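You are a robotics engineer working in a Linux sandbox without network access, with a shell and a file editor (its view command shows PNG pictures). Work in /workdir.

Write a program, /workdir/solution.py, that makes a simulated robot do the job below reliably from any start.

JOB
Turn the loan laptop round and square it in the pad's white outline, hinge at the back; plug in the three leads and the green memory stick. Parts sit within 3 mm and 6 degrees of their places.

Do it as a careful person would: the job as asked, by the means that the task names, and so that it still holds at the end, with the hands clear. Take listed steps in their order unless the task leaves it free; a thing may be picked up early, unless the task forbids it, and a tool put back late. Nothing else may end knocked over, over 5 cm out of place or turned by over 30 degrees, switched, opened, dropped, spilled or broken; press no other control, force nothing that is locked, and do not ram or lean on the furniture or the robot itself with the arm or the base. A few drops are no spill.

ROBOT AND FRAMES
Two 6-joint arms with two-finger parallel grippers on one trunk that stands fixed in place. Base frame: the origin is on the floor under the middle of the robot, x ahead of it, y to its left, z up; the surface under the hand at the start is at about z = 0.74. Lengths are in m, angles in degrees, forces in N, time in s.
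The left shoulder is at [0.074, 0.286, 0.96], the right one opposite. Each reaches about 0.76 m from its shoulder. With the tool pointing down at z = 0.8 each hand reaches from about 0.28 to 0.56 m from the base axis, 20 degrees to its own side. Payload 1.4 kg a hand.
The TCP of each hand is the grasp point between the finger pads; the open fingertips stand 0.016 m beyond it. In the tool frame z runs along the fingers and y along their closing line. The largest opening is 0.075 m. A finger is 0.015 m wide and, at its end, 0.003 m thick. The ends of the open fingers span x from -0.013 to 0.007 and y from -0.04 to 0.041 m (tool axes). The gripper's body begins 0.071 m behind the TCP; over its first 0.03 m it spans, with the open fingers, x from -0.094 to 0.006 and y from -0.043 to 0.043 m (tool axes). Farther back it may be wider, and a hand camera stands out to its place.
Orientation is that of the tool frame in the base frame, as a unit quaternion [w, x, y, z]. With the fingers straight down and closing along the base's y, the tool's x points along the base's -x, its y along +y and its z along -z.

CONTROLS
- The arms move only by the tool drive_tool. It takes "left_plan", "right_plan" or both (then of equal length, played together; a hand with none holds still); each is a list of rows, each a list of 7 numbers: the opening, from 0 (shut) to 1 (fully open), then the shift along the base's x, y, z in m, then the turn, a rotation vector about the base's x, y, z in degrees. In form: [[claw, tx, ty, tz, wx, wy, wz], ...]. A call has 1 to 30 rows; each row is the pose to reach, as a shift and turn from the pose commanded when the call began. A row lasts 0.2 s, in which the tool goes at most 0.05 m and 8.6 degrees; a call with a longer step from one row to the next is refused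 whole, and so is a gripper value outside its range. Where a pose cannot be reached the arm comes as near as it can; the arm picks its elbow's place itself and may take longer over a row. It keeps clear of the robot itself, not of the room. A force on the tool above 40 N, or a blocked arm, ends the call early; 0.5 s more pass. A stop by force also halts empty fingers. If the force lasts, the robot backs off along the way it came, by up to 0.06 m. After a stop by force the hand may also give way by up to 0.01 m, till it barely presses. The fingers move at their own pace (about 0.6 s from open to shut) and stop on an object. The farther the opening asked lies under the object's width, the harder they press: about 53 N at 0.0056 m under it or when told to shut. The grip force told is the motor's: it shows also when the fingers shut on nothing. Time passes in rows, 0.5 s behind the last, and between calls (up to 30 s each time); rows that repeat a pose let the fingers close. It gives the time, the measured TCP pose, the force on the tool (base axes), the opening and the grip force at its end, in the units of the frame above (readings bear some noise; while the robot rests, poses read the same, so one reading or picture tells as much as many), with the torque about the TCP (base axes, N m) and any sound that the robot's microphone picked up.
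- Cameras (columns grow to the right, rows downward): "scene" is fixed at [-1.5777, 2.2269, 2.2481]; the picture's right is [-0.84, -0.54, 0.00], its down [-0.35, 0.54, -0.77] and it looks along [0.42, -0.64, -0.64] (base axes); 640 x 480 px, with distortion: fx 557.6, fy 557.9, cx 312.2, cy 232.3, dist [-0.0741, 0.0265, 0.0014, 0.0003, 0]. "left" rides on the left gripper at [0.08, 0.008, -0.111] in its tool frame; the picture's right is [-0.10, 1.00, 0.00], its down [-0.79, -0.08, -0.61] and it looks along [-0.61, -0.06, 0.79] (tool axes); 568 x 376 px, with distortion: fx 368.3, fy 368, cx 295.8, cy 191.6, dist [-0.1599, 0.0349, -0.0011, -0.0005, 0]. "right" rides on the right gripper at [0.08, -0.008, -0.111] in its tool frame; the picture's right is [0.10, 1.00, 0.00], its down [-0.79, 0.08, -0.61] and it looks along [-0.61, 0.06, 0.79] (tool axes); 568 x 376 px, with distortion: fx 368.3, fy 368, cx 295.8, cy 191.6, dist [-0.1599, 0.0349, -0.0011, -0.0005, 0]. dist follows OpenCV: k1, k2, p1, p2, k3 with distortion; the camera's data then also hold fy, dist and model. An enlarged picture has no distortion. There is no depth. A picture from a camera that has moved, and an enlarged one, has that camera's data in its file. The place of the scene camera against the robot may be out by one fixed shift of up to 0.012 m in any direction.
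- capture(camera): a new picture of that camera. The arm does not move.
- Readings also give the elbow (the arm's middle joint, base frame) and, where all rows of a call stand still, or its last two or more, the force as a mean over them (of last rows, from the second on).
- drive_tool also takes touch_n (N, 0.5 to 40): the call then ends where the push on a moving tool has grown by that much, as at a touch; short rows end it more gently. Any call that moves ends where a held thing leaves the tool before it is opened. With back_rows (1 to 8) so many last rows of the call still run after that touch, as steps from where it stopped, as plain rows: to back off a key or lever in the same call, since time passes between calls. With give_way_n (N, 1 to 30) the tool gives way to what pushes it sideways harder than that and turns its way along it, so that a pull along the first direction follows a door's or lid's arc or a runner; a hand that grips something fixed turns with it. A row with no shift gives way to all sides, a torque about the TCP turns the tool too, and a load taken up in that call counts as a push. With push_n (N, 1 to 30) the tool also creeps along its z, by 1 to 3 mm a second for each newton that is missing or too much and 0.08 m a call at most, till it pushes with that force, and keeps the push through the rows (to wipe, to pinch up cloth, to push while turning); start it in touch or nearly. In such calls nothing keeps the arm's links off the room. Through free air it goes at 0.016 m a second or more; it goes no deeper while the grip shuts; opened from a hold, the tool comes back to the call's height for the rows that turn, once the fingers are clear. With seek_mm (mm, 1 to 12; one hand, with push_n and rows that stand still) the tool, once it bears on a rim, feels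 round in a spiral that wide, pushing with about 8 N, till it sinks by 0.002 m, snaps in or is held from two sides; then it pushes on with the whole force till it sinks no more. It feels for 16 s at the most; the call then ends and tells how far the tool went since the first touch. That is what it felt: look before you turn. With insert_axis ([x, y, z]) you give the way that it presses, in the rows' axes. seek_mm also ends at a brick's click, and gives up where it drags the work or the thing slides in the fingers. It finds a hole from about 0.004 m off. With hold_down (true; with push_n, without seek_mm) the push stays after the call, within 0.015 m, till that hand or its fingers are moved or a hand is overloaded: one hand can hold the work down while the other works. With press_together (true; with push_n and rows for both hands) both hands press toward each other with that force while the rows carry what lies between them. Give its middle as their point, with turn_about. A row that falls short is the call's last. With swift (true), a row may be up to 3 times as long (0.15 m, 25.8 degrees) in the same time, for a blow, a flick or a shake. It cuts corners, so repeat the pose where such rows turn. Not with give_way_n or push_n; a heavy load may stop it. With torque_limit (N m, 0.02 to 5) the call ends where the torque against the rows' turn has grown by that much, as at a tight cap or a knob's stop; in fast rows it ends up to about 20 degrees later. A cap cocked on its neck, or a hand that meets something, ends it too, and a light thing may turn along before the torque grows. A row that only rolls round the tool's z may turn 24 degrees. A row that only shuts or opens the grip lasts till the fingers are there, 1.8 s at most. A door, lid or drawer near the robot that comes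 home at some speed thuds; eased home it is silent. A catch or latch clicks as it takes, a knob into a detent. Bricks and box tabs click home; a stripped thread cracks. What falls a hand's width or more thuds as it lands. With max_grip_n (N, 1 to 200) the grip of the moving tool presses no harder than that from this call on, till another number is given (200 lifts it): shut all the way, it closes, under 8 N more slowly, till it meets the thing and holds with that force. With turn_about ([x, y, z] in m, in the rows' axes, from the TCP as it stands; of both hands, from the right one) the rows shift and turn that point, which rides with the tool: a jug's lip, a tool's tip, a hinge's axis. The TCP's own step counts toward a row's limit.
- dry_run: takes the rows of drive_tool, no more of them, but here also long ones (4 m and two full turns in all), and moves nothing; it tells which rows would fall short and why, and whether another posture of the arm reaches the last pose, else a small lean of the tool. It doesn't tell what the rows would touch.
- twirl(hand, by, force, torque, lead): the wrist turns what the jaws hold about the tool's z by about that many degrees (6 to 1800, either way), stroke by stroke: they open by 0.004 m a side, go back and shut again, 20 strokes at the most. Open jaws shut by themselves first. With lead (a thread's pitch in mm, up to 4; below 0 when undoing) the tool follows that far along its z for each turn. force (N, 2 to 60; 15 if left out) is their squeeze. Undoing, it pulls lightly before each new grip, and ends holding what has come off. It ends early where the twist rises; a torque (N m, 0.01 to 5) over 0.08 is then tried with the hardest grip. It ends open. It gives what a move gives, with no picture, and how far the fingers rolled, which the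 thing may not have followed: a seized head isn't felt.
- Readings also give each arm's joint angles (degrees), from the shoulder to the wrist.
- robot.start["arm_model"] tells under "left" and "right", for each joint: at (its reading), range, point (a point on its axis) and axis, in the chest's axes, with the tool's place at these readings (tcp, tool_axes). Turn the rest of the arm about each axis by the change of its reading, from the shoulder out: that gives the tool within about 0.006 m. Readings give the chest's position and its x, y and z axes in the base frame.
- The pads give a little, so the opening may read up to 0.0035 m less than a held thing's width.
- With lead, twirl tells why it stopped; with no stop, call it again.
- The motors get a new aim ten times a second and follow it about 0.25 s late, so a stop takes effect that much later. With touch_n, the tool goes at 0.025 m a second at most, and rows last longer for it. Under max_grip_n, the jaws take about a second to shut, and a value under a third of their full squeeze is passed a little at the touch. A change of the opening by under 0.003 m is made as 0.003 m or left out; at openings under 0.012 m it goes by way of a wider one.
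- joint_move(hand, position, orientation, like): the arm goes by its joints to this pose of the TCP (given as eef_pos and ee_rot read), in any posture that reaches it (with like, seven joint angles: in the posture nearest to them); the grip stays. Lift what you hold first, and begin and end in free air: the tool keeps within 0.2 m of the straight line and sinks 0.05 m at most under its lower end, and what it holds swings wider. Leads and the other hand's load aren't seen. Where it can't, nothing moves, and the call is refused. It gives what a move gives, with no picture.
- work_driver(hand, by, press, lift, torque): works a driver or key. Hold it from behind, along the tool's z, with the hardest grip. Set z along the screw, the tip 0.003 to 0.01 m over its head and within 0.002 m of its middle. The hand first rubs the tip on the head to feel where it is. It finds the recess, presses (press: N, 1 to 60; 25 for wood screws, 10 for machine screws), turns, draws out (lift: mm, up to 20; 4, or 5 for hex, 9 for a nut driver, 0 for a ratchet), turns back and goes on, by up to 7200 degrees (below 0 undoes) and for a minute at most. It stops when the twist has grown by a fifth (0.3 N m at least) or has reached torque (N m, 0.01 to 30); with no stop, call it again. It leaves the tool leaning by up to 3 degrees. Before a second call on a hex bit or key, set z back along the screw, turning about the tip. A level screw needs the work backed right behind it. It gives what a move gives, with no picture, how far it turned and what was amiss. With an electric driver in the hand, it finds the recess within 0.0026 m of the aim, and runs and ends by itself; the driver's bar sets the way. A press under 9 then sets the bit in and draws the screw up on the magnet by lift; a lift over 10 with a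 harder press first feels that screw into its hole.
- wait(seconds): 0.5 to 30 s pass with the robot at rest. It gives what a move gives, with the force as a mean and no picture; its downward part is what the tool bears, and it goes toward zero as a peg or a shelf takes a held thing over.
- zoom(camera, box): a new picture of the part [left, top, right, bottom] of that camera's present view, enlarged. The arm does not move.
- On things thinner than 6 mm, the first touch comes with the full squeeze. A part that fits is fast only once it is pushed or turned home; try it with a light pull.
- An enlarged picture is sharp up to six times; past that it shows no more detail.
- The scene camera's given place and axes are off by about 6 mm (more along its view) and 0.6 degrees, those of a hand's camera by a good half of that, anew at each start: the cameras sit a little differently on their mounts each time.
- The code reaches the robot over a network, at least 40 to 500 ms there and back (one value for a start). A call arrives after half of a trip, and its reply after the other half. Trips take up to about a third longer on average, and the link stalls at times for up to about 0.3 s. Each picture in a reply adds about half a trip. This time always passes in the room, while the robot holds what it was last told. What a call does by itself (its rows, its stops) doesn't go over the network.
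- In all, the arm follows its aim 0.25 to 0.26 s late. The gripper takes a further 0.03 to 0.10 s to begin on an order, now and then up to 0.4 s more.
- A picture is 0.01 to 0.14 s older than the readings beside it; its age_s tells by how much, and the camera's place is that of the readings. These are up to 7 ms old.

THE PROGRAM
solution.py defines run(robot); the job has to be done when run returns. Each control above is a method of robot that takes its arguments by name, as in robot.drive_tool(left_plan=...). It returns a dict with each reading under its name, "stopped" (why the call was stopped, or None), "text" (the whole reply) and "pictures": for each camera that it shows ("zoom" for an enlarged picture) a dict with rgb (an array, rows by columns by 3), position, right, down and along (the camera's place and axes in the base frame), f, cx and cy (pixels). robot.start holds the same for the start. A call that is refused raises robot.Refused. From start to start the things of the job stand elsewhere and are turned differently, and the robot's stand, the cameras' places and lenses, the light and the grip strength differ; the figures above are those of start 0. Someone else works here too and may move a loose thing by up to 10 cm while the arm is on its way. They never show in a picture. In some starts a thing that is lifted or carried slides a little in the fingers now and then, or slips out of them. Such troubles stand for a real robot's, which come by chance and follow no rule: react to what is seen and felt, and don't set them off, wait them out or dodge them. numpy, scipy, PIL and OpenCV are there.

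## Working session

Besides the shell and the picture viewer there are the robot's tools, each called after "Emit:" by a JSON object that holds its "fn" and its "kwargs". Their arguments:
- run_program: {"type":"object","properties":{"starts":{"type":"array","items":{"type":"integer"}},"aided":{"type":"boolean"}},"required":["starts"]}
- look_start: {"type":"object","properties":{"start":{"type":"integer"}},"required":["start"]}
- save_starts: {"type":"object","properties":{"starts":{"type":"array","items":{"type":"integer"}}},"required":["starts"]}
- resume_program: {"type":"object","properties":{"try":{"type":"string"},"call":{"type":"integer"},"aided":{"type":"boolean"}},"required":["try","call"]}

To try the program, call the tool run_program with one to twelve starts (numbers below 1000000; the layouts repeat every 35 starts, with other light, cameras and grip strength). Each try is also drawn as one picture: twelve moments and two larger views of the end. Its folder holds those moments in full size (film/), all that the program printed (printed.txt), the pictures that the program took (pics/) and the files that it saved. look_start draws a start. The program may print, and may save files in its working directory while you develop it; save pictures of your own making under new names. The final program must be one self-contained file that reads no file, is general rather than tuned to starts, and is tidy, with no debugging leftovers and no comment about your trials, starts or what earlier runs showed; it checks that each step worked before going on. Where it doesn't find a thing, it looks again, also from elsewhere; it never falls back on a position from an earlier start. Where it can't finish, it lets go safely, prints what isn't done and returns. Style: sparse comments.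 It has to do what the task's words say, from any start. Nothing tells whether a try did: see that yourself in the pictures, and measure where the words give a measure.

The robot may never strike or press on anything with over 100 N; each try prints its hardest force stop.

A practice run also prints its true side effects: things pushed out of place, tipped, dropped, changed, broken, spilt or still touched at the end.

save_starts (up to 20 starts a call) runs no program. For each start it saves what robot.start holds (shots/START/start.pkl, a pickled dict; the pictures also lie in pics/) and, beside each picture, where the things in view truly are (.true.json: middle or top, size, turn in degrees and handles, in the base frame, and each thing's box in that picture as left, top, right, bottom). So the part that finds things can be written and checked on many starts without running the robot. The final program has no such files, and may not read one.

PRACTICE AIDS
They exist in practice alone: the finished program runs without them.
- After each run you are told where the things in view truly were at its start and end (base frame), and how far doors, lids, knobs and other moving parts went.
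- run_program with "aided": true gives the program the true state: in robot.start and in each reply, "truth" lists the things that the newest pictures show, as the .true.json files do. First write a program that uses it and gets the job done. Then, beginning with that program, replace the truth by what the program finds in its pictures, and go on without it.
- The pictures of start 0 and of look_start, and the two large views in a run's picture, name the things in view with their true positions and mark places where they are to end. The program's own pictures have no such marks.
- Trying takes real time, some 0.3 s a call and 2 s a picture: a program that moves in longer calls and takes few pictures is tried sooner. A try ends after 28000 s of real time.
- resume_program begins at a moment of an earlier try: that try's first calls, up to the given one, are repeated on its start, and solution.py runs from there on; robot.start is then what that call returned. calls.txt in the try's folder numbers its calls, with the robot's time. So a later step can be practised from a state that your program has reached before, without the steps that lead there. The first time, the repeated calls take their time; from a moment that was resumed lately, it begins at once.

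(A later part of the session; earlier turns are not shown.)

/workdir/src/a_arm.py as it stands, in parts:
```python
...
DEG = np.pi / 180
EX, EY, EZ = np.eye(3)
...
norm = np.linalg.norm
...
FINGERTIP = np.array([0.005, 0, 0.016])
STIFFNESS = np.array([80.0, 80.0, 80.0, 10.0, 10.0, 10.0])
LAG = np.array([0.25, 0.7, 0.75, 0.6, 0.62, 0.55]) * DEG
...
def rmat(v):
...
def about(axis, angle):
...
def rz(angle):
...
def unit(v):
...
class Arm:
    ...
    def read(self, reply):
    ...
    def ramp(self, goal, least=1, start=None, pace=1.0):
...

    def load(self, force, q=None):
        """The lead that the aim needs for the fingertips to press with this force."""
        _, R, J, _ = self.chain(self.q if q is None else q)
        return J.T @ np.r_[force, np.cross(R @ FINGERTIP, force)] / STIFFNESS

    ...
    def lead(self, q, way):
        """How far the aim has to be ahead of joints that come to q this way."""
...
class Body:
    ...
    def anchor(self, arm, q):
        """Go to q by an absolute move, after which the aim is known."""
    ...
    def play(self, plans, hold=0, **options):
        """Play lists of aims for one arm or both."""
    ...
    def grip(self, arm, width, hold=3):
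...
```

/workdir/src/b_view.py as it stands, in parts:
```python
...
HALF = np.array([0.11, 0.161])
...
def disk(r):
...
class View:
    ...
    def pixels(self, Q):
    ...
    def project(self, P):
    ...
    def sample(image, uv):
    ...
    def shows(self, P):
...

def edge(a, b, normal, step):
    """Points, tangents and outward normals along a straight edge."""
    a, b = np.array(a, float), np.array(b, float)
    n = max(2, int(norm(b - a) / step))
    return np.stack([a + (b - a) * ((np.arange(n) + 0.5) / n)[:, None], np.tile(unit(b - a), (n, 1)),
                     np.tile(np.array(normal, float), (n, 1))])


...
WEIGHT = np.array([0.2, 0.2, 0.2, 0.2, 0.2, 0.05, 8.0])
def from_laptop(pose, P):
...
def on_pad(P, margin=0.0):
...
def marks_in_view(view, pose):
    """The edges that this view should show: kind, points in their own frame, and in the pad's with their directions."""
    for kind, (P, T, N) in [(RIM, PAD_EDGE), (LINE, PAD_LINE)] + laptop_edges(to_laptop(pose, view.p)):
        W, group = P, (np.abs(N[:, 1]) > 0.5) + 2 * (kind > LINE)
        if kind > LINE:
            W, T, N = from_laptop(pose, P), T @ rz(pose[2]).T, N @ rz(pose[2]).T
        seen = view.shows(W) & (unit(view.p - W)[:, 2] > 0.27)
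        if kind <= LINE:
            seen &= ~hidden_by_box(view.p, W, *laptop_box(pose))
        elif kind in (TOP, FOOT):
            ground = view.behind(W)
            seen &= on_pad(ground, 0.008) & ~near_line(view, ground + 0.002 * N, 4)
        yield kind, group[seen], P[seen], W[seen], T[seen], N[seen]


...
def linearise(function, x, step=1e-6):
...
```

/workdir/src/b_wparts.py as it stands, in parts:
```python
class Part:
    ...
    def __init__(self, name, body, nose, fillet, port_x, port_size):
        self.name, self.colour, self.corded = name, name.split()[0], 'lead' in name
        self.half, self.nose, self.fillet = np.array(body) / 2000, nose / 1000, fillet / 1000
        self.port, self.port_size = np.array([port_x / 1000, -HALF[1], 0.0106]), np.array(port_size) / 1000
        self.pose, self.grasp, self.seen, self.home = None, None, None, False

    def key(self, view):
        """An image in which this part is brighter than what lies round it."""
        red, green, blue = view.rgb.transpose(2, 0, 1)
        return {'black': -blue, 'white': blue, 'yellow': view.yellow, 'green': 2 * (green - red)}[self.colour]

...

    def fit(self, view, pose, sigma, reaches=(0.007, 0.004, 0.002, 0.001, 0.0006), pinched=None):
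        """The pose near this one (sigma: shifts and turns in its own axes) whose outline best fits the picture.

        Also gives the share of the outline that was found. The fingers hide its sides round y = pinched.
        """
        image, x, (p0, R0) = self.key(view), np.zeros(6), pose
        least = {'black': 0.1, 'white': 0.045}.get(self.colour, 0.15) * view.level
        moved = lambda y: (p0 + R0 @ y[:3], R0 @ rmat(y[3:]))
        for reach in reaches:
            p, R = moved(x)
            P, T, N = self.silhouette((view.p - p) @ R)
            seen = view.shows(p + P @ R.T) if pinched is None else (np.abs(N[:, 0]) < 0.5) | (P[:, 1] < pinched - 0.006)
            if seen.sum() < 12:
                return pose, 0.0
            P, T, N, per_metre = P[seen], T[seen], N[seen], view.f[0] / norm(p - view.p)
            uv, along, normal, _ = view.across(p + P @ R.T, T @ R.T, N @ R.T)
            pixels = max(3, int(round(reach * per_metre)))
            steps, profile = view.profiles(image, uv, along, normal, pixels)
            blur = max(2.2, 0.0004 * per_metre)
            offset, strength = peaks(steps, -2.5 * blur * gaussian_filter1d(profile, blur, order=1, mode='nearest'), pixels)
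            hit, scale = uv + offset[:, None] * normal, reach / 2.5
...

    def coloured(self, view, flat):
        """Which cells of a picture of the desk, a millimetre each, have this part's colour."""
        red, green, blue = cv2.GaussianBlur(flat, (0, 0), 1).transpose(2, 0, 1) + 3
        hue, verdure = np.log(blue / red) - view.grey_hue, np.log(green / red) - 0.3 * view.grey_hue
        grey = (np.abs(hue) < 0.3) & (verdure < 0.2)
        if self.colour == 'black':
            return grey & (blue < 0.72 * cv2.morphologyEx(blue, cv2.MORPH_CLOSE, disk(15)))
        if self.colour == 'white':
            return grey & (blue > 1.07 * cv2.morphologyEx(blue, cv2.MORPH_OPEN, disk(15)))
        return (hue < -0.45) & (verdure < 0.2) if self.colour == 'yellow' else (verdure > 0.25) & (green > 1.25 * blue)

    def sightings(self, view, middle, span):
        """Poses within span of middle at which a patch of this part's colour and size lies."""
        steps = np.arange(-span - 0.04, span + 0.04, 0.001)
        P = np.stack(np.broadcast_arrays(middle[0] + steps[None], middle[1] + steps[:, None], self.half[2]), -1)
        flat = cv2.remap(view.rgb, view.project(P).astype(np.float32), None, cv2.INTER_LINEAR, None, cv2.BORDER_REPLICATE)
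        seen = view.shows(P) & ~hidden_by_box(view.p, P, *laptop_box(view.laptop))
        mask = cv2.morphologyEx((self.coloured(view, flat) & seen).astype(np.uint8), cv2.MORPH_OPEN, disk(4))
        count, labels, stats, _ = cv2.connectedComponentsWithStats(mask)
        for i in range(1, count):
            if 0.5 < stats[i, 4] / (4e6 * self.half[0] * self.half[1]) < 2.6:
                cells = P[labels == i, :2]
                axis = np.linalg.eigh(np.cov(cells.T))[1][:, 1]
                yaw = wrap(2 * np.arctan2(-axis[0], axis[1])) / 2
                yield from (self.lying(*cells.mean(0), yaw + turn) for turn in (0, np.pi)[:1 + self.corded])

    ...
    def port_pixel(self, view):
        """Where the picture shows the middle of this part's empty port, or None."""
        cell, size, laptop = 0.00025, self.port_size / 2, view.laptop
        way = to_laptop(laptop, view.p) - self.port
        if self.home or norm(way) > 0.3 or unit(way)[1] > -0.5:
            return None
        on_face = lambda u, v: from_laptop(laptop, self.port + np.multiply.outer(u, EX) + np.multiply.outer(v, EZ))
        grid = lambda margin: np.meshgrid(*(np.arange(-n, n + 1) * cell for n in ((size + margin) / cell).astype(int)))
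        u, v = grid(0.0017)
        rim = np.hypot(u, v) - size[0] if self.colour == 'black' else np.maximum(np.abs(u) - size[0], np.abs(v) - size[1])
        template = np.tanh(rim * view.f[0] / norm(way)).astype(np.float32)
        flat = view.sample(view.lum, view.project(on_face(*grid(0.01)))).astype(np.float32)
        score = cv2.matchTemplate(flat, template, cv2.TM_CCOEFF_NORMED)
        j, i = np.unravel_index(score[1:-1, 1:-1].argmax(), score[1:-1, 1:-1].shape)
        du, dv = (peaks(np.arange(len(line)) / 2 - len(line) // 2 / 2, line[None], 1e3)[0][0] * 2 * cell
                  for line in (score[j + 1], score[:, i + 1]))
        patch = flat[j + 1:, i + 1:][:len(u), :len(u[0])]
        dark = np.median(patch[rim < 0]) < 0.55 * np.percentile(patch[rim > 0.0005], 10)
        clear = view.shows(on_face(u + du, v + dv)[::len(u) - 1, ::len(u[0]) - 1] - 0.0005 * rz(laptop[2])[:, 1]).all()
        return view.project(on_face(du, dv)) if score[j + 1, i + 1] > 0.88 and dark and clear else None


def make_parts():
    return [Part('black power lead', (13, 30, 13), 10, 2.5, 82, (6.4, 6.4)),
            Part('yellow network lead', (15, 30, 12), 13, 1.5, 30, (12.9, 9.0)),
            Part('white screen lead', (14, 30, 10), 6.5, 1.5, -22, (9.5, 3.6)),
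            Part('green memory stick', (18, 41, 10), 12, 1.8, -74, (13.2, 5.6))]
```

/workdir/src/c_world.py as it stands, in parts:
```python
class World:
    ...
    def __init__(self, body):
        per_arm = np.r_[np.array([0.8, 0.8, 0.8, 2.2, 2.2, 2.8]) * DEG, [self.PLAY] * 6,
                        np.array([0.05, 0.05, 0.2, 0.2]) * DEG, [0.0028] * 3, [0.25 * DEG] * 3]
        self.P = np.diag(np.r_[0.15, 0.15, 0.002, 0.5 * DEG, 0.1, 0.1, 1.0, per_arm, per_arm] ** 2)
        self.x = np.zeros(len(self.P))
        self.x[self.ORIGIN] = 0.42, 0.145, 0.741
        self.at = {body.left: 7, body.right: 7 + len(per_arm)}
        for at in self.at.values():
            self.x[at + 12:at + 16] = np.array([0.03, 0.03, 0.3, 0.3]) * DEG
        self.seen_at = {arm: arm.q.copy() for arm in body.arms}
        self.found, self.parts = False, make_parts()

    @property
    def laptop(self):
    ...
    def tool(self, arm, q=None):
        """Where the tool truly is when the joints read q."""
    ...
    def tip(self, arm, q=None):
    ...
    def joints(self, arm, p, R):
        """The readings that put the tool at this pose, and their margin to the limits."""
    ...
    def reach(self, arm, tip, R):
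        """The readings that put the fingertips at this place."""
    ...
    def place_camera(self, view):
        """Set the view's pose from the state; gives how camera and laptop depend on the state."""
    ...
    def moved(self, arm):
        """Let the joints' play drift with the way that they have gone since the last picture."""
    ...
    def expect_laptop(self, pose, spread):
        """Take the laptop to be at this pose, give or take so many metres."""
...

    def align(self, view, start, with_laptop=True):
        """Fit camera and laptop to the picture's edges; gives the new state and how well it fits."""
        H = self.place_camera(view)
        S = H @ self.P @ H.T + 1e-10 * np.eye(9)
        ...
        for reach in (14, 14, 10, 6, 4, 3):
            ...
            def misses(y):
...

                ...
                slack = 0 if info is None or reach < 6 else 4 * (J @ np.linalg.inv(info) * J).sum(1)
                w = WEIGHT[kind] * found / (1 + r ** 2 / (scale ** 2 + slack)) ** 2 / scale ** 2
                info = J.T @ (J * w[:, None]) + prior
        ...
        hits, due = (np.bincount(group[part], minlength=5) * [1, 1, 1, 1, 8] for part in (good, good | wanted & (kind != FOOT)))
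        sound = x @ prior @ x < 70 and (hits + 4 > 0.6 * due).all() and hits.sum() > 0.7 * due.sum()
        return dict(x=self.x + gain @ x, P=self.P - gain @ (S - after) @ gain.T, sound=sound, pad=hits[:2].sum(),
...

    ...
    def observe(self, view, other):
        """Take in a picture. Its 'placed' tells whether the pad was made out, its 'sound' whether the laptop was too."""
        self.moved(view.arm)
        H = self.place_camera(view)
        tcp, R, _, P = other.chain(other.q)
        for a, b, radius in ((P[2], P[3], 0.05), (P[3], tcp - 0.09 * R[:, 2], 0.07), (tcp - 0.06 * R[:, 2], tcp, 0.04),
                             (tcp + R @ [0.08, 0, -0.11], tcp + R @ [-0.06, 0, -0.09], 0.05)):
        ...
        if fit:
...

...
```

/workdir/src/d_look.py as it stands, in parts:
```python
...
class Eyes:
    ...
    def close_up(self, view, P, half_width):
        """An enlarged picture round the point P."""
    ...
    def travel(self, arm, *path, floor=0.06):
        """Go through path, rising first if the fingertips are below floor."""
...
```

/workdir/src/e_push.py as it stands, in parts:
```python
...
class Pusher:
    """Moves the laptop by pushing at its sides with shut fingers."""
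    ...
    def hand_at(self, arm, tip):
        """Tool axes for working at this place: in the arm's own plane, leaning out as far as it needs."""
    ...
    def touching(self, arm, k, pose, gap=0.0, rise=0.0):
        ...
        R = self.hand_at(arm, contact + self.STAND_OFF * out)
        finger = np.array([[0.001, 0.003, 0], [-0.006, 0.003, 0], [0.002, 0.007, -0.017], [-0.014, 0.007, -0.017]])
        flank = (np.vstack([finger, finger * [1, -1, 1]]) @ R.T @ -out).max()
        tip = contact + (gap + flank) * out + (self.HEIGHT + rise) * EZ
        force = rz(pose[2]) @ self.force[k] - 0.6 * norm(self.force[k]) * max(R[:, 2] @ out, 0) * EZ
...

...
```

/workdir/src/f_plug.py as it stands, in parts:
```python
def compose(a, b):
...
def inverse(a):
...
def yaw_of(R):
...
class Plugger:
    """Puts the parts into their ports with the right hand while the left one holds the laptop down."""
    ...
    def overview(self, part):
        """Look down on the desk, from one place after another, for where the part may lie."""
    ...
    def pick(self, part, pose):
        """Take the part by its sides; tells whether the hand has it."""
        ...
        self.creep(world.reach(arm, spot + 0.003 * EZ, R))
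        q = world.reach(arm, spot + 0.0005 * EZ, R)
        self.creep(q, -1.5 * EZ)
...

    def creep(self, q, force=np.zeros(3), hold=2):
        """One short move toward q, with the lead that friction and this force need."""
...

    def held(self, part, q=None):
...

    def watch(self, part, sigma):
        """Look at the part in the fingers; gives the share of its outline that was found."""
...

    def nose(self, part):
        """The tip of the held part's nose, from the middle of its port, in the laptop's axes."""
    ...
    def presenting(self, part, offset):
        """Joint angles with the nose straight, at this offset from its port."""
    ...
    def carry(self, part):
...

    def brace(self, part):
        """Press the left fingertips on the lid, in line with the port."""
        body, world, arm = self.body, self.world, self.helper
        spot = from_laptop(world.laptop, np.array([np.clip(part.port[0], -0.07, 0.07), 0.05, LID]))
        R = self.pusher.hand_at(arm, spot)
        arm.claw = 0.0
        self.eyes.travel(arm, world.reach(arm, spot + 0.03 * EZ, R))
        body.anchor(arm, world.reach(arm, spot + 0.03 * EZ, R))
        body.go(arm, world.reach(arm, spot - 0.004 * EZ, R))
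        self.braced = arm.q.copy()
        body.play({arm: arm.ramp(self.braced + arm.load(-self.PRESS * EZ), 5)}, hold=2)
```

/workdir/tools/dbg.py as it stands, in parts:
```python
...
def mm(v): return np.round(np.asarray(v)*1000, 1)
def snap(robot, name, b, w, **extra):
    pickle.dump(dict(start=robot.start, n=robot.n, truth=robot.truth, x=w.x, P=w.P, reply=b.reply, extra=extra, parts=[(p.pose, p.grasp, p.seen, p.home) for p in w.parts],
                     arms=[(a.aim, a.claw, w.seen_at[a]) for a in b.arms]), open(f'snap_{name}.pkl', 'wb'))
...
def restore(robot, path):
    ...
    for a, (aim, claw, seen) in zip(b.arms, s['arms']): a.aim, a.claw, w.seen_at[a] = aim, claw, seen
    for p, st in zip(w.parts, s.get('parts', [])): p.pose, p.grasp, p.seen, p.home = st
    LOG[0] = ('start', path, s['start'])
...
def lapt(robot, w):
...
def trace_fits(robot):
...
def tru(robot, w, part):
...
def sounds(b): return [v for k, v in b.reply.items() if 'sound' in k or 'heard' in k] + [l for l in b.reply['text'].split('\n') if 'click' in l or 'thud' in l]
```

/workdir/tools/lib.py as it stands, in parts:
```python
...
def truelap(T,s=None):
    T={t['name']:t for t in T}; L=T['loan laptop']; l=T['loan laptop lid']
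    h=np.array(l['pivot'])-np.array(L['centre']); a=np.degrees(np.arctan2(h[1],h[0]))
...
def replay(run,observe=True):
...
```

```bash
cd /workdir && python3 - <<'E'
s=open('src/b_view.py').read()
s=s.replace("        seen = view.shows(W) & (unit(view.p - W)[:, 2] > 0.27)\n","        seen = view.shows(W) & (np.abs((unit(np.cross(T, view.p - W)) * N).sum(1)) > 0.27) & (unit(view.p - W)[:, 2] > 0.15)\n")
s=s.replace('''def edge(a, b, normal, step):''','''def best_match(image, template):
    """The score of the template's best place in the image, and that place from the image's middle."""
    score = cv2.matchTemplate(image.astype(np.float32), template.astype(np.float32), cv2.TM_CCOEFF_NORMED)
    j, i = np.add(np.unravel_index(score[1:-1, 1:-1].argmax(), score[1:-1, 1:-1].shape), 1)
    place = [k - (len(line) - 1) / 2 + (line[k + 1] - line[k - 1]) / max(4 * line[k] - 2 * line[k - 1] - 2 * line[k + 1], 1e-6)
             for k, line in ((i, score[j]), (j, score[:, i]))]
    return score[j, i], np.array(place)


def fingertip_pixel(view):
    """Where the picture shows the tip of the shut fingers against a plain ground, or None."""
    u, v = np.meshgrid(np.arange(-14, 15), np.arange(-6, 17))
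    template = np.tanh(np.maximum(0.94 * (np.abs(u) - 4.2 - 0.35 * v), -v))
    x, y = view.pixels((FINGERTIP - view.mount) @ view.mount_axes).astype(int)
    score, place = best_match(view.lum[y - 26:y + 37, x - 34:x + 35], template)
    return place + [x, y] if score > 0.95 and view.arm.gap < 0.001 else None


def edge(a, b, normal, step):''')
open('src/b_view.py','w').write(s)
s=open('src/b_wparts.py').read()
a=s.index("        template = np.tanh(rim"); b=s.index("def make_parts")
s=s[:a]+'''        flat = view.sample(view.lum, view.project(on_face(*grid(0.01))))
        score, place = best_match(flat, np.tanh(rim * view.f[0] / norm(way)))
        du, dv = place * cell
        patch = view.sample(view.lum, view.project(on_face(u + du, v + dv)))
        dark = np.median(patch[rim < 0]) < 0.55 * np.percentile(patch[rim > 0.0005], 10)
        clear = view.shows(on_face(u + du, v + dv)[::len(u) - 1, ::len(u[0]) - 1] - 0.0005 * rz(laptop[2])[:, 1]).all()
        return view.project(on_face(du, dv)) if dark and score > (0.88 if clear else 0.93) else None


'''+s[b:]
s=s.replace("""        return {'black': -blue, 'white': blue,""","""        dark = np.minimum(red * np.exp(view.grey_hue) - 2 * blue, -blue)
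        return {'black': dark, 'white': blue,""")
s=s.replace("""            return grey & (blue < 0.72 * cv2.morphologyEx(blue, cv2.MORPH_CLOSE, disk(15)))
""","""            dark = blue < 0.72 * cv2.morphologyEx(blue, cv2.MORPH_CLOSE, disk(15))
            return grey & (dark | on_pad(P) & (green < 1.2 * view.level))
""").replace("def coloured(self, view, flat):\n        \"\"\"Which cells of a picture of the desk, a millimetre each, have this part's colour.\"\"\"\n","def coloured(self, view, P):\n        \"\"\"Which of these cells of the desk, a millimetre each, have this part's colour.\"\"\"\n        flat = cv2.remap(view.rgb, view.project(P).astype(np.float32), None, cv2.INTER_LINEAR, None, cv2.BORDER_REPLICATE)\n")
s=s.replace("""        flat = cv2.remap(view.rgb, view.project(P).astype(np.float32), None, cv2.INTER_LINEAR, None, cv2.BORDER_REPLICATE)
        seen =""","        seen =").replace("self.coloured(view, flat)","self.coloured(view, P)")
open('src/b_wparts.py','w').write(s)
s=open('src/c_world.py').read()
s=s.replace("w = WEIGHT[kind] * found / (1 + r ** 2 / (scale ** 2 + slack)) ** 2 / scale ** 2","w = WEIGHT[kind] * found / (1 + r ** 2 / (scale ** 2 + slack)) ** 2 / min(scale, 1.4) ** 2")
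s=s.replace("(hits + 4 > 0.6 * due).all()","(hits + (10 if hits[4] else 4) > 0.6 * due).all()")
open('src/c_world.py','w').write(s)
E
cat > tools/t_all.py <<'E'
from lib import *
for run in sys.argv[1:]:
    print('==',run); o=[]; truth=None
    for i,name,kw,r,v,b,w in replay(run):
        for t in r.get('truth') or []:
            if t['name']=='loan laptop': truth=t
        if name=='capture':
            px=fingertip_pixel(v); at=w.at[v.arm]; f=''
            if px is not None:
                f=' %s tip nominal %s est %s'%(v.arm.hand[0],px-v.pixels((FINGERTIP-v.mount)@v.mount_axes),px-v.pixels((FINGERTIP-v.mount-w.x[at+16:at+19])@rmat(w.x[at+19:at+22])@v.mount_axes))
            org=np.round((w.x[:2]-[0.02, 0.045])/0.05)*0.05+[0.02, 0.045]
            err=(w.laptop[:2]-(truth['centre'][:2]-org))*1000 if truth else ''
            print(i,int(v.sound),int(v.placed),err,''.join(p.colour[0] for p in v.ports),f)
E
ls runs; ./py tools/t_all.py 020 016_start12 016_start26 017_start7 015_start0
```

```text
002_start1
004_start0
005_start32
006_start1
006_start18
006_start22
006_start27
006_start32
006_start7
007_start18
008_start18
008_start32
009_start18
010_start18
011_start18
012_start32
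013_start32
014_start26
015_start0
015_start18
016_start12
016_start18
016_start26
017_start12
017_start7
018_start18
019_start18
020_start18
== 020
89 1 1 [0.3 0.6]   r tip nominal [ 0.7 -1.8] est [-0.3 -0.4]
92 1 1 [0.7 0.6]  
99 1 1 [0.7 0.6]  
102 1 1 [0.7 1.1] bywg 
112 1 1 [0.7 1. ] yw 
128 1 1 [-0.1  0.4] yw 
== 016_start12
5 1 1 [-0.5  0.5]  
8 1 1 [-0.4  0.4]  
15 1 1 [-1.1  2.8]  
28 1 1 [-0.3  1.4]  
36 1 1 [-0.3  1.2]   l tip nominal [ 7.9 -6.8] est [8.2 1.1]
43 1 1 [-1.1  2. ]   l tip nominal [ 8.  -5.6] est [-0.1 -0.2]
50 1 1 [-0.7  2.7]   l tip nominal [ 7.2 -6.2] est [-0.9 -0.8]
57 1 1 [-0.2  3.7]   l tip nominal [ 7.4 -6.2] est [-4.  -1.4]
64 1 1 [0.3 2.1]   l tip nominal [ 7.5 -6.1] est [-3.5 -1.1]
71 1 1 [-0.2  2.3]   l tip nominal [ 7.6 -6.9] est [-3.  -1.8]
78 1 1 [-0.1  1.5]   l tip nominal [ 6.1 -8.2] est [-4.4 -3.2]
85 1 1 [0.2 1.3]   l tip nominal [ 7.7 -6. ] est [-1.2 -0.6]
92 1 1 [0.3 0.6]   l tip nominal [ 7.1 -6.2] est [-1.8 -0.8]
99 1 1 [-0.5  2.1]   l tip nominal [ 7.3 -6.3] est [-1.5 -0.9]
106 1 1 [-0.2  1.7]   l tip nominal [ 7.3 -6.6] est [-1.6 -1.2]
113 1 1 [0.6 0.7]   l tip nominal [ 6.8 -6.6] est [-1.8 -1.1]
120 1 1 [-0.3  0.5]   l tip nominal [ 7.2 -6. ] est [-1.5 -0.6]
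127 1 1 [-0.1  1. ]   l tip nominal [ 7.  -6.5] est [-1.6 -1. ]
134 1 1 [-0.7  0.5]   l tip nominal [ 7.2 -6.3] est [-0.5  0.6]
141 1 1 [-0.1  0.8]   l tip nominal [ 7.7 -6.4] est [0.2 0.9]
148 1 1 [-0.9  1.4]   l tip nominal [ 5.4 -6.6] est [-2.1  0.6]
155 1 1 [0.6 0.3]   l tip nominal [ 7.9 -6.4] est [0.3 0.9]
162 1 1 [0.  0.7]   l tip nominal [ 7.2 -7. ] est [-0.4  0.3]
169 1 1 [-0.2  0.7]   l tip nominal [ 7.6 -6.1] est [0.  1.2]
177 1 1 [-0.6  0.4]   l tip nominal [ 8.  -6.9] est [ 0.8 -0.2]
184 1 1 [-0.4 -0.3]   l tip nominal [ 7.  -6.8] est [0.1 0.2]
191 1 1 [0.  0.3]   l tip nominal [ 8.4 -8.2] est [ 1.5 -1.1]
198 1 1 [0.2 0. ]   l tip nominal [ 7.7 -7.1] est [ 0.7 -0.7]
206 1 1 [0.3 0.3]  
214 1 1 [-0.1 -0.2]   l tip nominal [ 7.5 -7.4] est [ 0.6 -0.7]
239 1 1 [ 0.6 -0.2]  
251 1 1 [-0.3 -0.4]   l tip nominal [10.6 -8.6] est [ 3.8 -1.7]
262 0 1 [8.7 0.6]  
264 1 1 [0.2 0.7]   r tip nominal [-2.3 -5.6] est [-0.9 -5.4]
266 1 1 [-0.5  1.2]  
268 1 1 [-0.2  0.9]  
285 1 1 [-0.5  0. ]   l tip nominal [ 7.7 -6.9] est [1.1 0.6]
296 1 1 [-1.7  0.1]   l tip nominal [ 7.  -6.9] est [0.4 0.6]
== 016_start26
5 1 1 [0.5 1.3]  
8 1 1 [0.1 0.5]   r tip nominal [ 2.2 10.6] est [-0.2  7.9]
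16 1 1 [-0.4 -0.7]   l tip nominal [-15.8  -9.5] est [-3.7 -1.2]
18 0 0 [-0.4 -0.7]   l tip nominal [-15.1 -10.1] est [-3.  -1.8]
20 1 1 [-0.5 -0.5]   l tip nominal [-14.6  -9.8] est [0.5 0.7]
27 1 1 [0.8 0.2]   l tip nominal [-14.4  -9.8] est [1.6 3.9]
34 1 1 [0.4 0.5]   l tip nominal [-14.2  -9.2] est [2.  4.6]
47 1 1 [0.2 0.7]   l tip nominal [-13.7  -9.9] est [2.8 3.5]
49 1 1 [0.4 0.1]   l tip nominal [-14.3  -9.2] est [1.4 3.6]
58 1 1 [ 0.3 -0.4]   l tip nominal [-14.7 -10.3] est [0.6 2.7]
== 017_start7
5 1 1 [ 1.  -0.7]   l tip nominal [-2.7 -2.2] est [-2.8 -2.6]
8 0 1 [ 0.8 -1.3]  
== 015_start0
5 1 1 [-0.8  0.2]  
8 1 1 [-0.9  0. ]   r tip nominal [-3.3 -5.9] est [-2.4  1.9]
15 1 1 [-0.6  0. ]   r tip nominal [-2.9 -5.3] est [-0.4 -3.8]
23 1 1 [0.6 0.3]   l tip nominal [  6.6 -10.5] est [ -5.8 -11.4]
31 1 1 [1.4 0.9]   l tip nominal [  5.8 -10.4] est [-3.6 -1.9]
38 1 1 [0.7 0.4]   l tip nominal [ 5.9 -9.9] est [-3.9  0.5]
45 1 1 [0.2 0.3]   l tip nominal [  6.8 -10.7] est [-1.  -0.7]
53 1 1 [ 0.1 -0.5]  
61 1 1 [-0.3 -0.2]   l tip nominal [ 6.4 -9.8] est [-3.1  0.4]
```

```bash
cd /workdir && python3 - <<'E'
s=open('src/c_world.py').read()
s=s.replace("        self.found, self.parts = False, make_parts()\n","        self.found, self.parts, self.sighted = False, make_parts(), set()\n")
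s=s.replace('''    def align(self''','''    def update(self, misses, sigma):
        """Take in a measurement whose misses should be nought, unless it is far off; tells whether it was taken."""
        def at(x):
            self.x = x
            return np.atleast_1d(misses())

        x = self.x
        r, J = linearise(at, x)
        weight = np.linalg.inv(J @ self.P @ J.T + sigma ** 2 * np.eye(len(r)))
        gain = self.P @ J.T @ weight * (r @ weight @ r < 25)
        self.x, self.P = x - gain @ r, self.P - gain @ J @ self.P
        return gain.any()

    def sight_fingers(self, view):
        """Learn from the fingertips' place in the picture how the camera sits on the hand."""
        pixel, at = fingertip_pixel(view), self.at[view.arm] + 16
        seen = lambda x: view.pixels((FINGERTIP - view.mount - x[:3]) @ rmat(x[3:6]) @ view.mount_axes)
        if pixel is not None and self.update(lambda: seen(self.x[at:]) - pixel, 0.3):
            self.sighted.add(view.arm)

    def align(self''')
s=s.replace('''        self.moved(view.arm)
''','''        self.moved(view.arm)
        if view.arm not in self.sighted:
            self.sight_fingers(view)
''')
open('src/c_world.py','w').write(s)

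s=open('src/b_wparts.py').read()
s=s.replace("self.pose, self.grasp, self.seen, self.home = None, None, None, False","self.pose, self.grasp, self.home = None, None, False")
s=s.replace("pinched=None):","pinched=False):").replace("The fingers hide its sides round y = pinched.","Of a pinched part only the ends count.")
s=s.replace("seen = view.shows(p + P @ R.T) if pinched is None else (np.abs(N[:, 0]) < 0.5) | (P[:, 1] < pinched - 0.006)\n            if seen.sum() < 12:","seen = np.abs(N[:, 0]) < 0.4 if pinched else view.shows(p + P @ R.T)\n            if seen.sum() < 6:")
open('src/b_wparts.py','w').write(s)

s=open('src/a_arm.py').read()
s=s.replace('''    def load(self, force, q=None):
        """The lead that the aim needs for the fingertips to press with this force."""''','''    def load(self, force, q=None, point=FINGERTIP):
        """The lead that the aim needs for this point of the tool to press with this force."""''').replace("np.cross(R @ FINGERTIP, force)","np.cross(R @ point, force)")
open('src/a_arm.py','w').write(s)

s=open('src/f_plug.py').read()
a=s.index("        q = world.reach(arm, spot + 0.0005"); b=s.index("    def creep(")
s=s[:a]+'''        self.creep(world.reach(arm, spot, R), -2.5 * EZ)
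        body.grip(arm, 0)
        if abs(arm.gap - 2 * part.half[0] + 0.0008) > 0.0025:
            return False
        pose = compose(inverse(world.tool(arm)), pose)
        view = self.eyes.look(arm)
        world.update(lambda: world.tip(arm)[2] - spot[2], 0.0007)
        world.place_camera(view)
        p, R = world.tool(arm)
        across, middle = -R[:, 1] * np.sign(-pose[1][1, 0]), p + R @ (pose[0] * [1, 0, 1])
        ahead = unit(np.cross(EZ, across))
        pose = np.r_[middle[:2], spot[2] + part.half[2]], np.column_stack([across, ahead, np.cross(across, ahead)])
        part.grasp = compose(inverse((p, R)), pose)
        self.refit(part, view, np.array([0.0001, 0.0025, 0.0004, 0.5 * DEG, 0.1 * DEG, 0.1 * DEG]), 0.0025)
        return True

'''+s[b:]
a=s.index("    def watch("); b=s.index("    def nose(")
s=s[:a]+'''    def refit(self, part, view, sigma, reach):
        """Fit the part in the fingers to an enlarged picture; gives the share of its outline that was found."""
        zoom = self.eyes.close_up(view, self.held(part)[0], 0.028)
        part.pose, share = part.fit(zoom, self.held(part), sigma, (reach, 0.001, 0.0006), True)
        part.grasp = compose(inverse(self.world.tool(self.arm)), part.pose)
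        return share

    def look(self, part):
        part.pose = self.held(part)
        return self.eyes.look(self.arm)

'''+s[b:]
a=s.index("    def brace(")
s=s[:a]+'''    def brace(self, part):
        """Set the left fingers against the laptop's far side, in line with the port."""
        body, world, arm = self.body, self.world, self.helper
        edge = from_laptop(world.laptop, np.array([part.port[0], HALF[1], 0.007]))
        out = rz(world.laptop[2])[:, 1]
        R = about(EX, 12 * DEG) @ self.pusher.hand_at(arm, edge)
        flank = (FINGER @ R.T @ -out).max()
        above, beside, touch = (world.reach(arm, edge + (flank + gap) * out + rise * EZ, R)
                                for gap, rise in ((0.014, 0.045), (0.012, 0), (0, 0)))
        arm.claw = 0.0
        self.eyes.travel(arm, above)
        body.anchor(arm, above)
        body.go(arm, (above + beside) / 2, beside)
        body.play({arm: arm.ramp(touch + arm.lead(touch, touch - arm.q) + arm.load(-2 * out), 4)}, hold=2)
        self.braced = arm.q.copy()

    def squeeze(self, part, force, q):
        """The aims of both hands for pushing the part in with this force."""
        inward = rz(self.world.laptop[2])[:, 1]
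        counter = max(force - 2.0, 1.5) * (-inward - 0.4 * EZ)
        return (q + self.arm.load(force * inward, q, part.grasp[0]),
                self.braced + self.helper.load(counter, self.braced, FINGERTIP - 0.017 * EZ))
'''
open('src/f_plug.py','w').write(s)

s=open('src/e_push.py').read()
s=s.replace('''        finger = np.array([[0.001, 0.003, 0], [-0.006, 0.003, 0], [0.002, 0.007, -0.017], [-0.014, 0.007, -0.017]])
        flank = (np.vstack([finger, finger * [1, -1, 1]]) @ R.T @ -out).max()
''','''        flank = (FINGER @ R.T @ -out).max()
''')
open('src/e_push.py','w').write(s)
s=open('src/a_arm.py').read()
s=s.replace("STIFFNESS =","FINGER = np.array([[x, side * y, z] for side in (-1, 1) for x, y, z in (\n    (0.001, 0.003, 0), (-0.006, 0.003, 0), (0.002, 0.007, -0.017), (-0.014, 0.007, -0.017))])\nSTIFFNESS =",1)
open('src/a_arm.py','w').write(s)
s=open('tools/dbg.py').read()
s=s.replace("(p.pose, p.grasp, p.seen, p.home) for p in w.parts],","(p.pose, p.grasp, p.home) for p in w.parts], sighted=[a.hand for a in w.sighted],").replace("p.pose, p.grasp, p.seen, p.home = st","p.pose, p.grasp, p.home = st\n    w.sighted = {a for a in b.arms if a.hand in s.get('sighted', [])}")
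open('tools/dbg.py','w').write(s)
E
cat > tools/e13.py <<'E'
def go(robot):
    b, w, e, x = restore(robot, '/workdir/runs/018_start18/snap_square.pkl'); A = b.right; L = b.left; g = Plugger(Pusher(e)); trace_fits(robot)
    tight = np.array([1e-5]*6)
    def state(tag):
        v = g.look(part); gr = part.grasp; g.refit(part, v, tight, 0.001); part.grasp = gr
        print(tag, robot.n, 'nose', mm(g.nose(part)), mm(part.pose[0]), tru(robot, w, part), int(v.sound), len(v.ports), 'lap', lapt(robot, w), mm(w.laptop))
    for part in w.parts:
        print('=====', part.name)
        for pose in g.overview(part):
            print('seen', robot.n, mm(pose[0]), yaw_of(pose[1])/DEG, tru(robot, w, part))
            if g.pick(part, pose): break
        print('picked', robot.n, A.gap, mm(part.pose[0]), mm(w.tip(A)), tru(robot, w, part))
        g.carry(part); g.brace(part); print('braced', L.force, mm(w.tip(L))); state('far')
        for y in (-0.018, -0.012, -0.008):
            g.creep(g.presenting(part, [0, y, 0])); print(y, mm(g.nose(part)))
        g.look(part)
        snap(robot, 'before_'+part.colour, b, w, braced=g.braced)
        for y in (-0.005, -0.003, -0.001, 0.001, 0.003):
            g.creep(g.presenting(part, [0, y, 0])); print(y, mm(g.nose(part)), A.force, sounds(b))
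        state('in')
        for F in (2, 4, 6, 9, 12, 16, 20, 24, 28):
            y = g.nose(part)[1]; q = g.presenting(part, [0, y+0.001, 0]); a, l = g.squeeze(part, F, q)
            b.play({A: A.ramp(a+A.lead(q, q-A.q), 3), L: L.ramp(l, 3)}, 2)
            print(F, mm(g.nose(part)), A.force, L.force, mm(w.tip(L)), sounds(b))
            if sounds(b): break
        a, l = g.squeeze(part, 0, A.q); b.play({A: A.ramp(a, 5), L: L.ramp(l, 5)}, 2); print('relaxed', mm(g.nose(part)), A.force)
        w.expect_laptop(w.laptop, 0.003); state('end')
        b.play({A: [A.q]}, 1); b.grip(A, 0.03); part.home = True; part.pose = g.held(part)
        p, R = w.tool(L); b.go(L, w.joints(L, p+0.012*EY, R)[0], w.joints(L, p+0.015*EY+0.05*EZ, R)[0])
        p, R = w.tool(A); b.go(A, w.joints(A, p+0.04*EZ, R)[0]); e.look(A); print('left', tru(robot, w, part), lapt(robot, w))
E
./build tools/dbg.py tools/e13.py
```

```text
(no output)
```

Emit:
{"fn": "resume_program", "kwargs": {"try": "018_start18", "call": 85, "aided": true}}

```text
start 18: the program crashed; ended at 362 s after 167 calls; force stops 0; side effects: none; picture: runs/021_start18/film.png
truly, at the start (base frame, m): loan laptop middle [0.415, 0.28, 0.751], turned -95.0 degrees; black power plug middle [0.493, -0.189, 0.746], turned -2.0 degrees; yellow network plug middle [0.422, -0.13, 0.746], turned 0.0 degrees; white screen plug middle [0.349, -0.139, 0.745], turned 7.0 degrees; white screen lead middle [0.495, -0.3, 0.743]; yellow network lead middle [0.537, -0.251, 0.743]; loan laptop lid middle [0.414, 0.281, 0.764], turned to -0.0 degrees (shut 0.0, open 110.0); black power lead middle [0.586, -0.23, 0.743]
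truly, at the end (base frame, m): loan laptop middle [0.37, 0.145, 0.751], turned -90.0 degrees; green memory stick middle [0.204, -0.16, 0.745], turned 33.0 degrees; loan laptop lid middle [0.369, 0.145, 0.764], turned to -0.0 degrees (shut 0.0, open 110.0); white screen lead middle [0.487, -0.229, 0.744]; loan desk leaflet middle [0.734, 0.27, 0.873], turned -90.0 degrees
truly, parts that move: loan laptop lid turns from 0 (shut) to 110 (open) degrees: -0 at the start, -0 to -0 on the way, -0 at the end
.8 -31.6  -5.2] [ -27.6 -213.7    5.7] (array([ -27. , -216.3,    7. ]), 0.0, 90) 1 0 lap (array([-0., -0.]), 0.0) [ 1.   0.3 -4.4]
-0.018 [  1.8 -18.   -1. ]
-0.012 [  2.9 -10.1   2.4]
-0.008 [-1.3 -9.2 -2.5]
SNAP before_white 204
-0.005 [-0.8 -4.9 -0.2] [ 0.3 -0.8 -0.8] []
-0.003 [-0.8 -5.2 -0.6] [-2.3 -0.6  1.1] []
-0.001 [ 0.9 -1.4 -0.2] [-1.9 -1.6  1.8] []
0.001 [ 0.3 -0.5  0. ] [-1.4 -2.1  0.2] []
0.003 [-0.   1.2 -0.7] [-3.  -2.   0.1] []
     fit 211 white 1.0 [0. 0. 0.] [ 0. -0.  0.]
in 211 nose [-0.2  1.  -0.7] [ -22.3 -180.9   10. ] (array([ -21. , -184.3,   11. ]), 0.0, 90) 1 1 lap (array([-0., -0.]), 0.0) [ 0.9  0.5 -4.7]
2 [0.  1.6 0.2] [-0.7 -1.3 -1.4] [0.  1.2 0.5] [-20.9 169.3   4.5] []
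4 [-0.8  3.1  0. ] [-1.7 -4.1 -0.9] [-0.7  1.9  0. ] [-20.8 169.2   4.5] []
6 [-0.6  4.7  0.4] [-1.1 -6.3 -0.6] [-0.9  3.6  0.6] [-20.3 168.8   4.5] []
9 [-0.6  6.7  0.7] [-1.  -9.2 -0.2] [0.6 6.2 1.7] [-20.3 168.    4.4] []
12 [-0.9 11.5  1.2] [ -1.1 -12.6   0.5] [-1.2  9.7  2.6] [-20.  167.4   4.1] ['snap']
relaxed [-0.7  8.5  0. ] [ 1.3 -0.9 -0.4]
     fit 219 white 0.15 [-0. -0. -0.] [-0. -0.  0.]
end 219 nose [-0.6  8.3 -0.3] [ -22.5 -173.5   10.3] (array([ -22. , -176.3,   11. ]), 0.0, 90) 1 1 lap (array([-0., -0.]), 0.0) [ 1.   0.5 -6.8]
left (array([ -22. , -176.3,   11. ]), 0.0, 91) (array([-0., -0.]), 0.0)
===== green memory stick
seen 232 [-164.9 -307.7    4. ] 32.77374835405139 (array([-162.7, -310. ,    4. ]), 33.0, 90)
     fit 238 green 0.86 [-0.2  0.2 -0.1] [0.  0.  0.1]
Traceback (most recent call last):
  File "solution.py", line 1396, in run
    try: go(robot)
         ~~^^^^^^^
  File "solution.py", line 1435, in go
    if g.pick(part, pose): break
       ~~~~~~^^^^^^^^^^^^
  File "solution.py", line 1287, in pick
    self.creep(world.reach(arm, spot + 0.003 * EZ, R))
    ~~~~~~~~~~^^^^^^^^^^^^^^^^^^^^^^^^^^^^^^^^^^^^^^^^
  File "solution.py", line 1307, in creep
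    self.body.play({arm: arm.ramp(q + arm.lead(q, q - arm.q) + arm.load(force, q))}, hold)
    ~~~~~~~~~~~~~~^^^^^^^^^^^^^^^^^^^^^^^^^^^^^^^^^^^^^^^^^^^^^^^^^^^^^^^^^^^^^^^^^^^^^^^^
  File "solution.py", line 194, in play
    raise Trouble(f'a move ended early: {why}')
<run_path>.Trouble: a move ended early: right hand out of reach, approached as far as the arm can
```

```bash
cd /workdir && cat runs/021_start18/printed.txt | head -80
```

```text
===== black power lead
seen 89 [ 124.  -340.8    5.3] 0.1775801755623714 (array([ 123., -334.,    5.]), -2.0, 90)
     fit 93 black 0.84 [-0.2  1.6 -0.6] [-0.1  0.  -1.6]
     fit 100 black 1.0 [-0.   1.1  0.1] [ 0. -0.  0.]
picked 100 0.0121 [ 123.5 -330.     4.9] [ 123.1 -337.4   -1.4] (array([ 124., -334.,    6.]), -3.0, 90)
braced [-0.2  1.5 -2.5] [ 80.3 170.    3.5]
     fit 107 black 0.18 [0. 0. 0.] [ 0. -0. -0.]
far 107 nose [ -1.9 -26.1  -2. ] [  80.5 -211.1    8.7] (array([  81., -214.,   10.]), 0.0, 90) 1 4 lap (array([-0., -0.]), 0.0) [ 0.7  1.1 -2. ]
-0.018 [ -0.5 -15.5  -0.1]
-0.012 [ -1.6 -11.6   0. ]
-0.008 [-0.2 -8.3 -0.5]
SNAP before_black 111
-0.005 [ 2.8 -4.7  2.4] [-2.  -1.7  0.2] []
-0.003 [ 1.8 -3.7  2.1] [ 0.4 -0.4  1.2] []
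-0.001 [ 1.3 -2.5 -0.5] [-3.2 -2.1 -0.1] []
0.001 [-0.8  0.4 -0. ] [-1.4 -1.3  1.4] []
0.003 [1.1 2.8 1.2] [-3.5 -1.2  0.2] []
     fit 118 black 0.27 [0. 0. 0.] [ 0. -0. -0.]
in 118 nose [1.2 2.6 1. ] [  83.6 -182.8   11.5] (array([  84., -186.,   13.]), 0.0, 90) 1 2 lap (array([-0., -0.]), 0.0) [ 0.7  0.8 -1.7]
2 [1.4 3.2 1.4] [-0.2 -2.9  1.2] [0.5 0.8 0.7] [ 80.4 170.1   3.1] []
4 [0.9 4.  1.5] [-0.1 -4.2 -0.2] [-0.5  1.6  1.2] [ 80.4 169.9   3. ] []
6 [-0.3  5.8  1. ] [-1.7 -5.2  0.1] [-1.   3.4  2.6] [ 80.3 169.3   3. ] []
9 [-0.9 10.   0.2] [-2.  -9.2 -1.3] [-0.1  6.6  3.2] [ 80.4 167.9   2.8] []
12 [-1.  15.7  0.8] [ -2.5 -11.5  -1.2] [1.  8.5 4.8] [ 80.3 167.4   2.6] ['snap']
relaxed [-0.5 12.1 -0.6] [-0.9 -1.3  0.6]
     fit 126 black 0.64 [0. 0. 0.] [ 0.  0. -0.]
end 126 nose [-0.8 12.3 -1. ] [  81.9 -173.3    9.5] (array([  82., -177.,   11.]), 0.0, 90) 1 2 lap (array([-0., -0.]), 0.0) [ 1.1  0.6 -3.7]
left (array([  82., -177.,   11.]), 1.0, 90) (array([-0., -0.]), 0.0)
===== yellow network lead
seen 135 [  52.5 -276.7    4.7] -1.7411085872626593 (array([  52. , -276.5,    5. ]), 0.0, 90)
     fit 139 yellow 1.0 [-0.2 -0.1  0.3] [ 0.1 -0.  -0.2]
     fit 146 yellow 1.0 [0.  1.6 0.1] [ 0.1 -0.  -0. ]
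picked 146 0.0139 [  50.8 -272.9    4.5] [  50.8 -281.3   -2.2] (array([  51. , -276.5,    5. ]), 0.0, 90)
braced [-1.2  0.9 -1.2] [ 31.3 169.3   5.9]
     fit 153 yellow 0.87 [-0. -0. -0.] [-0. -0. -0.]
far 153 nose [ -4.8 -28.8  -3.7] [  25.4 -217.2    6.9] (array([  26. , -220.5,    8. ]), 0.0, 90) 1 1 lap (array([-0., -0.]), 0.0) [ 1.3  0.7 -5.3]
-0.018 [ -0.4 -18.3   0.8]
-0.012 [  0.  -11.8   0.5]
-0.008 [-1.5 -7.7  0.2]
SNAP before_yellow 157
-0.005 [-1.6 -6.1  0.5] [-2.  -0.1  0.9] []
-0.003 [-1.9 -5.2 -0.8] [-2.4 -2.1  1.2] []
-0.001 [ 0.4 -1.8  0.5] [-2.3 -1.9  1.2] []
0.001 [ 0.2 -0.6  1. ] [-2.1 -1.4  1.5] []
0.003 [-0.6  0.9 -0.8] [-2.1 -1.6  1.1] []
     fit 164 yellow 0.87 [-0. -0. -0.] [-0. -0.  0.]
in 164 nose [-0.7  0.6 -0.9] [  29.6 -187.9    9.7] (array([  30. , -191.5,   11. ]), 0.0, 90) 1 2 lap (array([-0., -0.]), 0.0) [ 1.1  0.7 -4.1]
2 [-0.5  4.6  0.7] [-1.2 -0.1 -4.6] [-0.4  1.1 -0.1] [ 31.7 169.1   5.6] []
4 [-1.2  7.5  0.1] [-2.6 -4.9  1.3] [-0.6  1.9 -1.5] [ 31.7 168.8   5.4] []
6 [-1.  11.2  0.6] [-2.2 -7.3  0.8] [-0.5  3.5  1.2] [ 32.  168.2   5.3] []
9 [-1.3 13.4  1. ] [ -2.2 -10.2   0.3] [-1.7  6.4  0.9] [ 32.1 167.4   5. ] []
12 [-1.3 17.   1.3] [ -2.  -11.2   0.6] [-2.6  9.   2.5] [ 32.2 166.7   5. ] []
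16 [-1.7 20.9  2.1] [ -3.5 -17.8   1. ] [ 1.2 13.6  4.4] [ 32.4 165.3   4.8] ['snap']
relaxed [-1.1 15.9  0.1] [-1.  -1.3  1.4]
     fit 173 yellow 0.67 [-0. -0. -0.] [-0.  0. -0.]
end 173 nose [-0.8 15.7 -0.3] [  29.2 -172.8   10.2] (array([  30. , -176.5,   11. ]), 0.0, 90) 1 2 lap (array([-0., -0.]), 0.0) [ 0.6  0.5 -3.6]
left (array([  30. , -176.5,   11. ]), 0.0, 90) (array([-0., -0.]), 0.0)
===== white screen lead
seen 182 [ -21.5 -277.4    3.8] 5.846818519275718 (array([ -21.2, -282.3,    4. ]), 7.0, 90)
     fit 186 white 0.85 [0.8 0.7 0.1] [-0.1 -0.  -1.2]
     fit 193 white 0.46 [0. 0. 0.] [ 0. -0.  0.]
picked 193 0.013 [ -22.5 -280.3    3.8] [ -21.9 -285.7   -1.6] (array([ -22.2, -283.3,    4. ]), 7.0, 90)
braced [-0.5  1.7 -1.2] [-21.3 169.5   4.9]
     fit 200 white 1.0 [0. 0. 0.] [ 0.  0. -0.]
far 200 nose [ -5.8 -31.6  -5.2] [ -27.6 -213.7    5.7] (array([ -27. , -216.3,    7. ]), 0.0, 90) 1 0 lap (array([-0., -0.]), 0.0) [ 1.   0.3 -4.4]
-0.018 [  1.8 -18.   -1. ]
-0.012 [  2.9 -10.1   2.4]
-0.008 [-1.3 -9.2 -2.5]
SNAP before_white 204
-0.005 [-0.8 -4.9 -0.2] [ 0.3 -0.8 -0.8] []
-0.003 [-0.8 -5.2 -0.6] [-2.3 -0.6  1.1] []
-0.001 [ 0.9 -1.4 -0.2] [-1.9 -1.6  1.8] []
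0.001 [ 0.3 -0.5  0. ] [-1.4 -2.1  0.2] []
0.003 [-0.   1.2 -0.7] [-3.  -2.   0.1] []
     fit 211 white 1.0 [0. 0. 0.] [ 0. -0.  0.]
in 211 nose [-0.2  1.  -0.7] [ -22.3 -180.9   10. ] (array([ -21. , -184.3,   11. ]), 0.0, 90) 1 1 lap (array([-0., -0.]), 0.0) [ 0.9  0.5 -4.7]
2 [0.  1.6 0.2] [-0.7 -1.3 -1.4] [0.  1.2 0.5] [-20.9 169.3   4.5] []
4 [-0.8  3.1  0. ] [-1.7 -4.1 -0.9] [-0.7  1.9  0. ] [-20.8 169.2   4.5] []
6 [-0.6  4.7  0.4] [-1.1 -6.3 -0.6] [-0.9  3.6  0.6] [-20.3 168.8   4.5] []
9 [-0.6  6.7  0.7] [-1.  -9.2 -0.2] [0.6 6.2 1.7] [-20.3 168.    4.4] []
```

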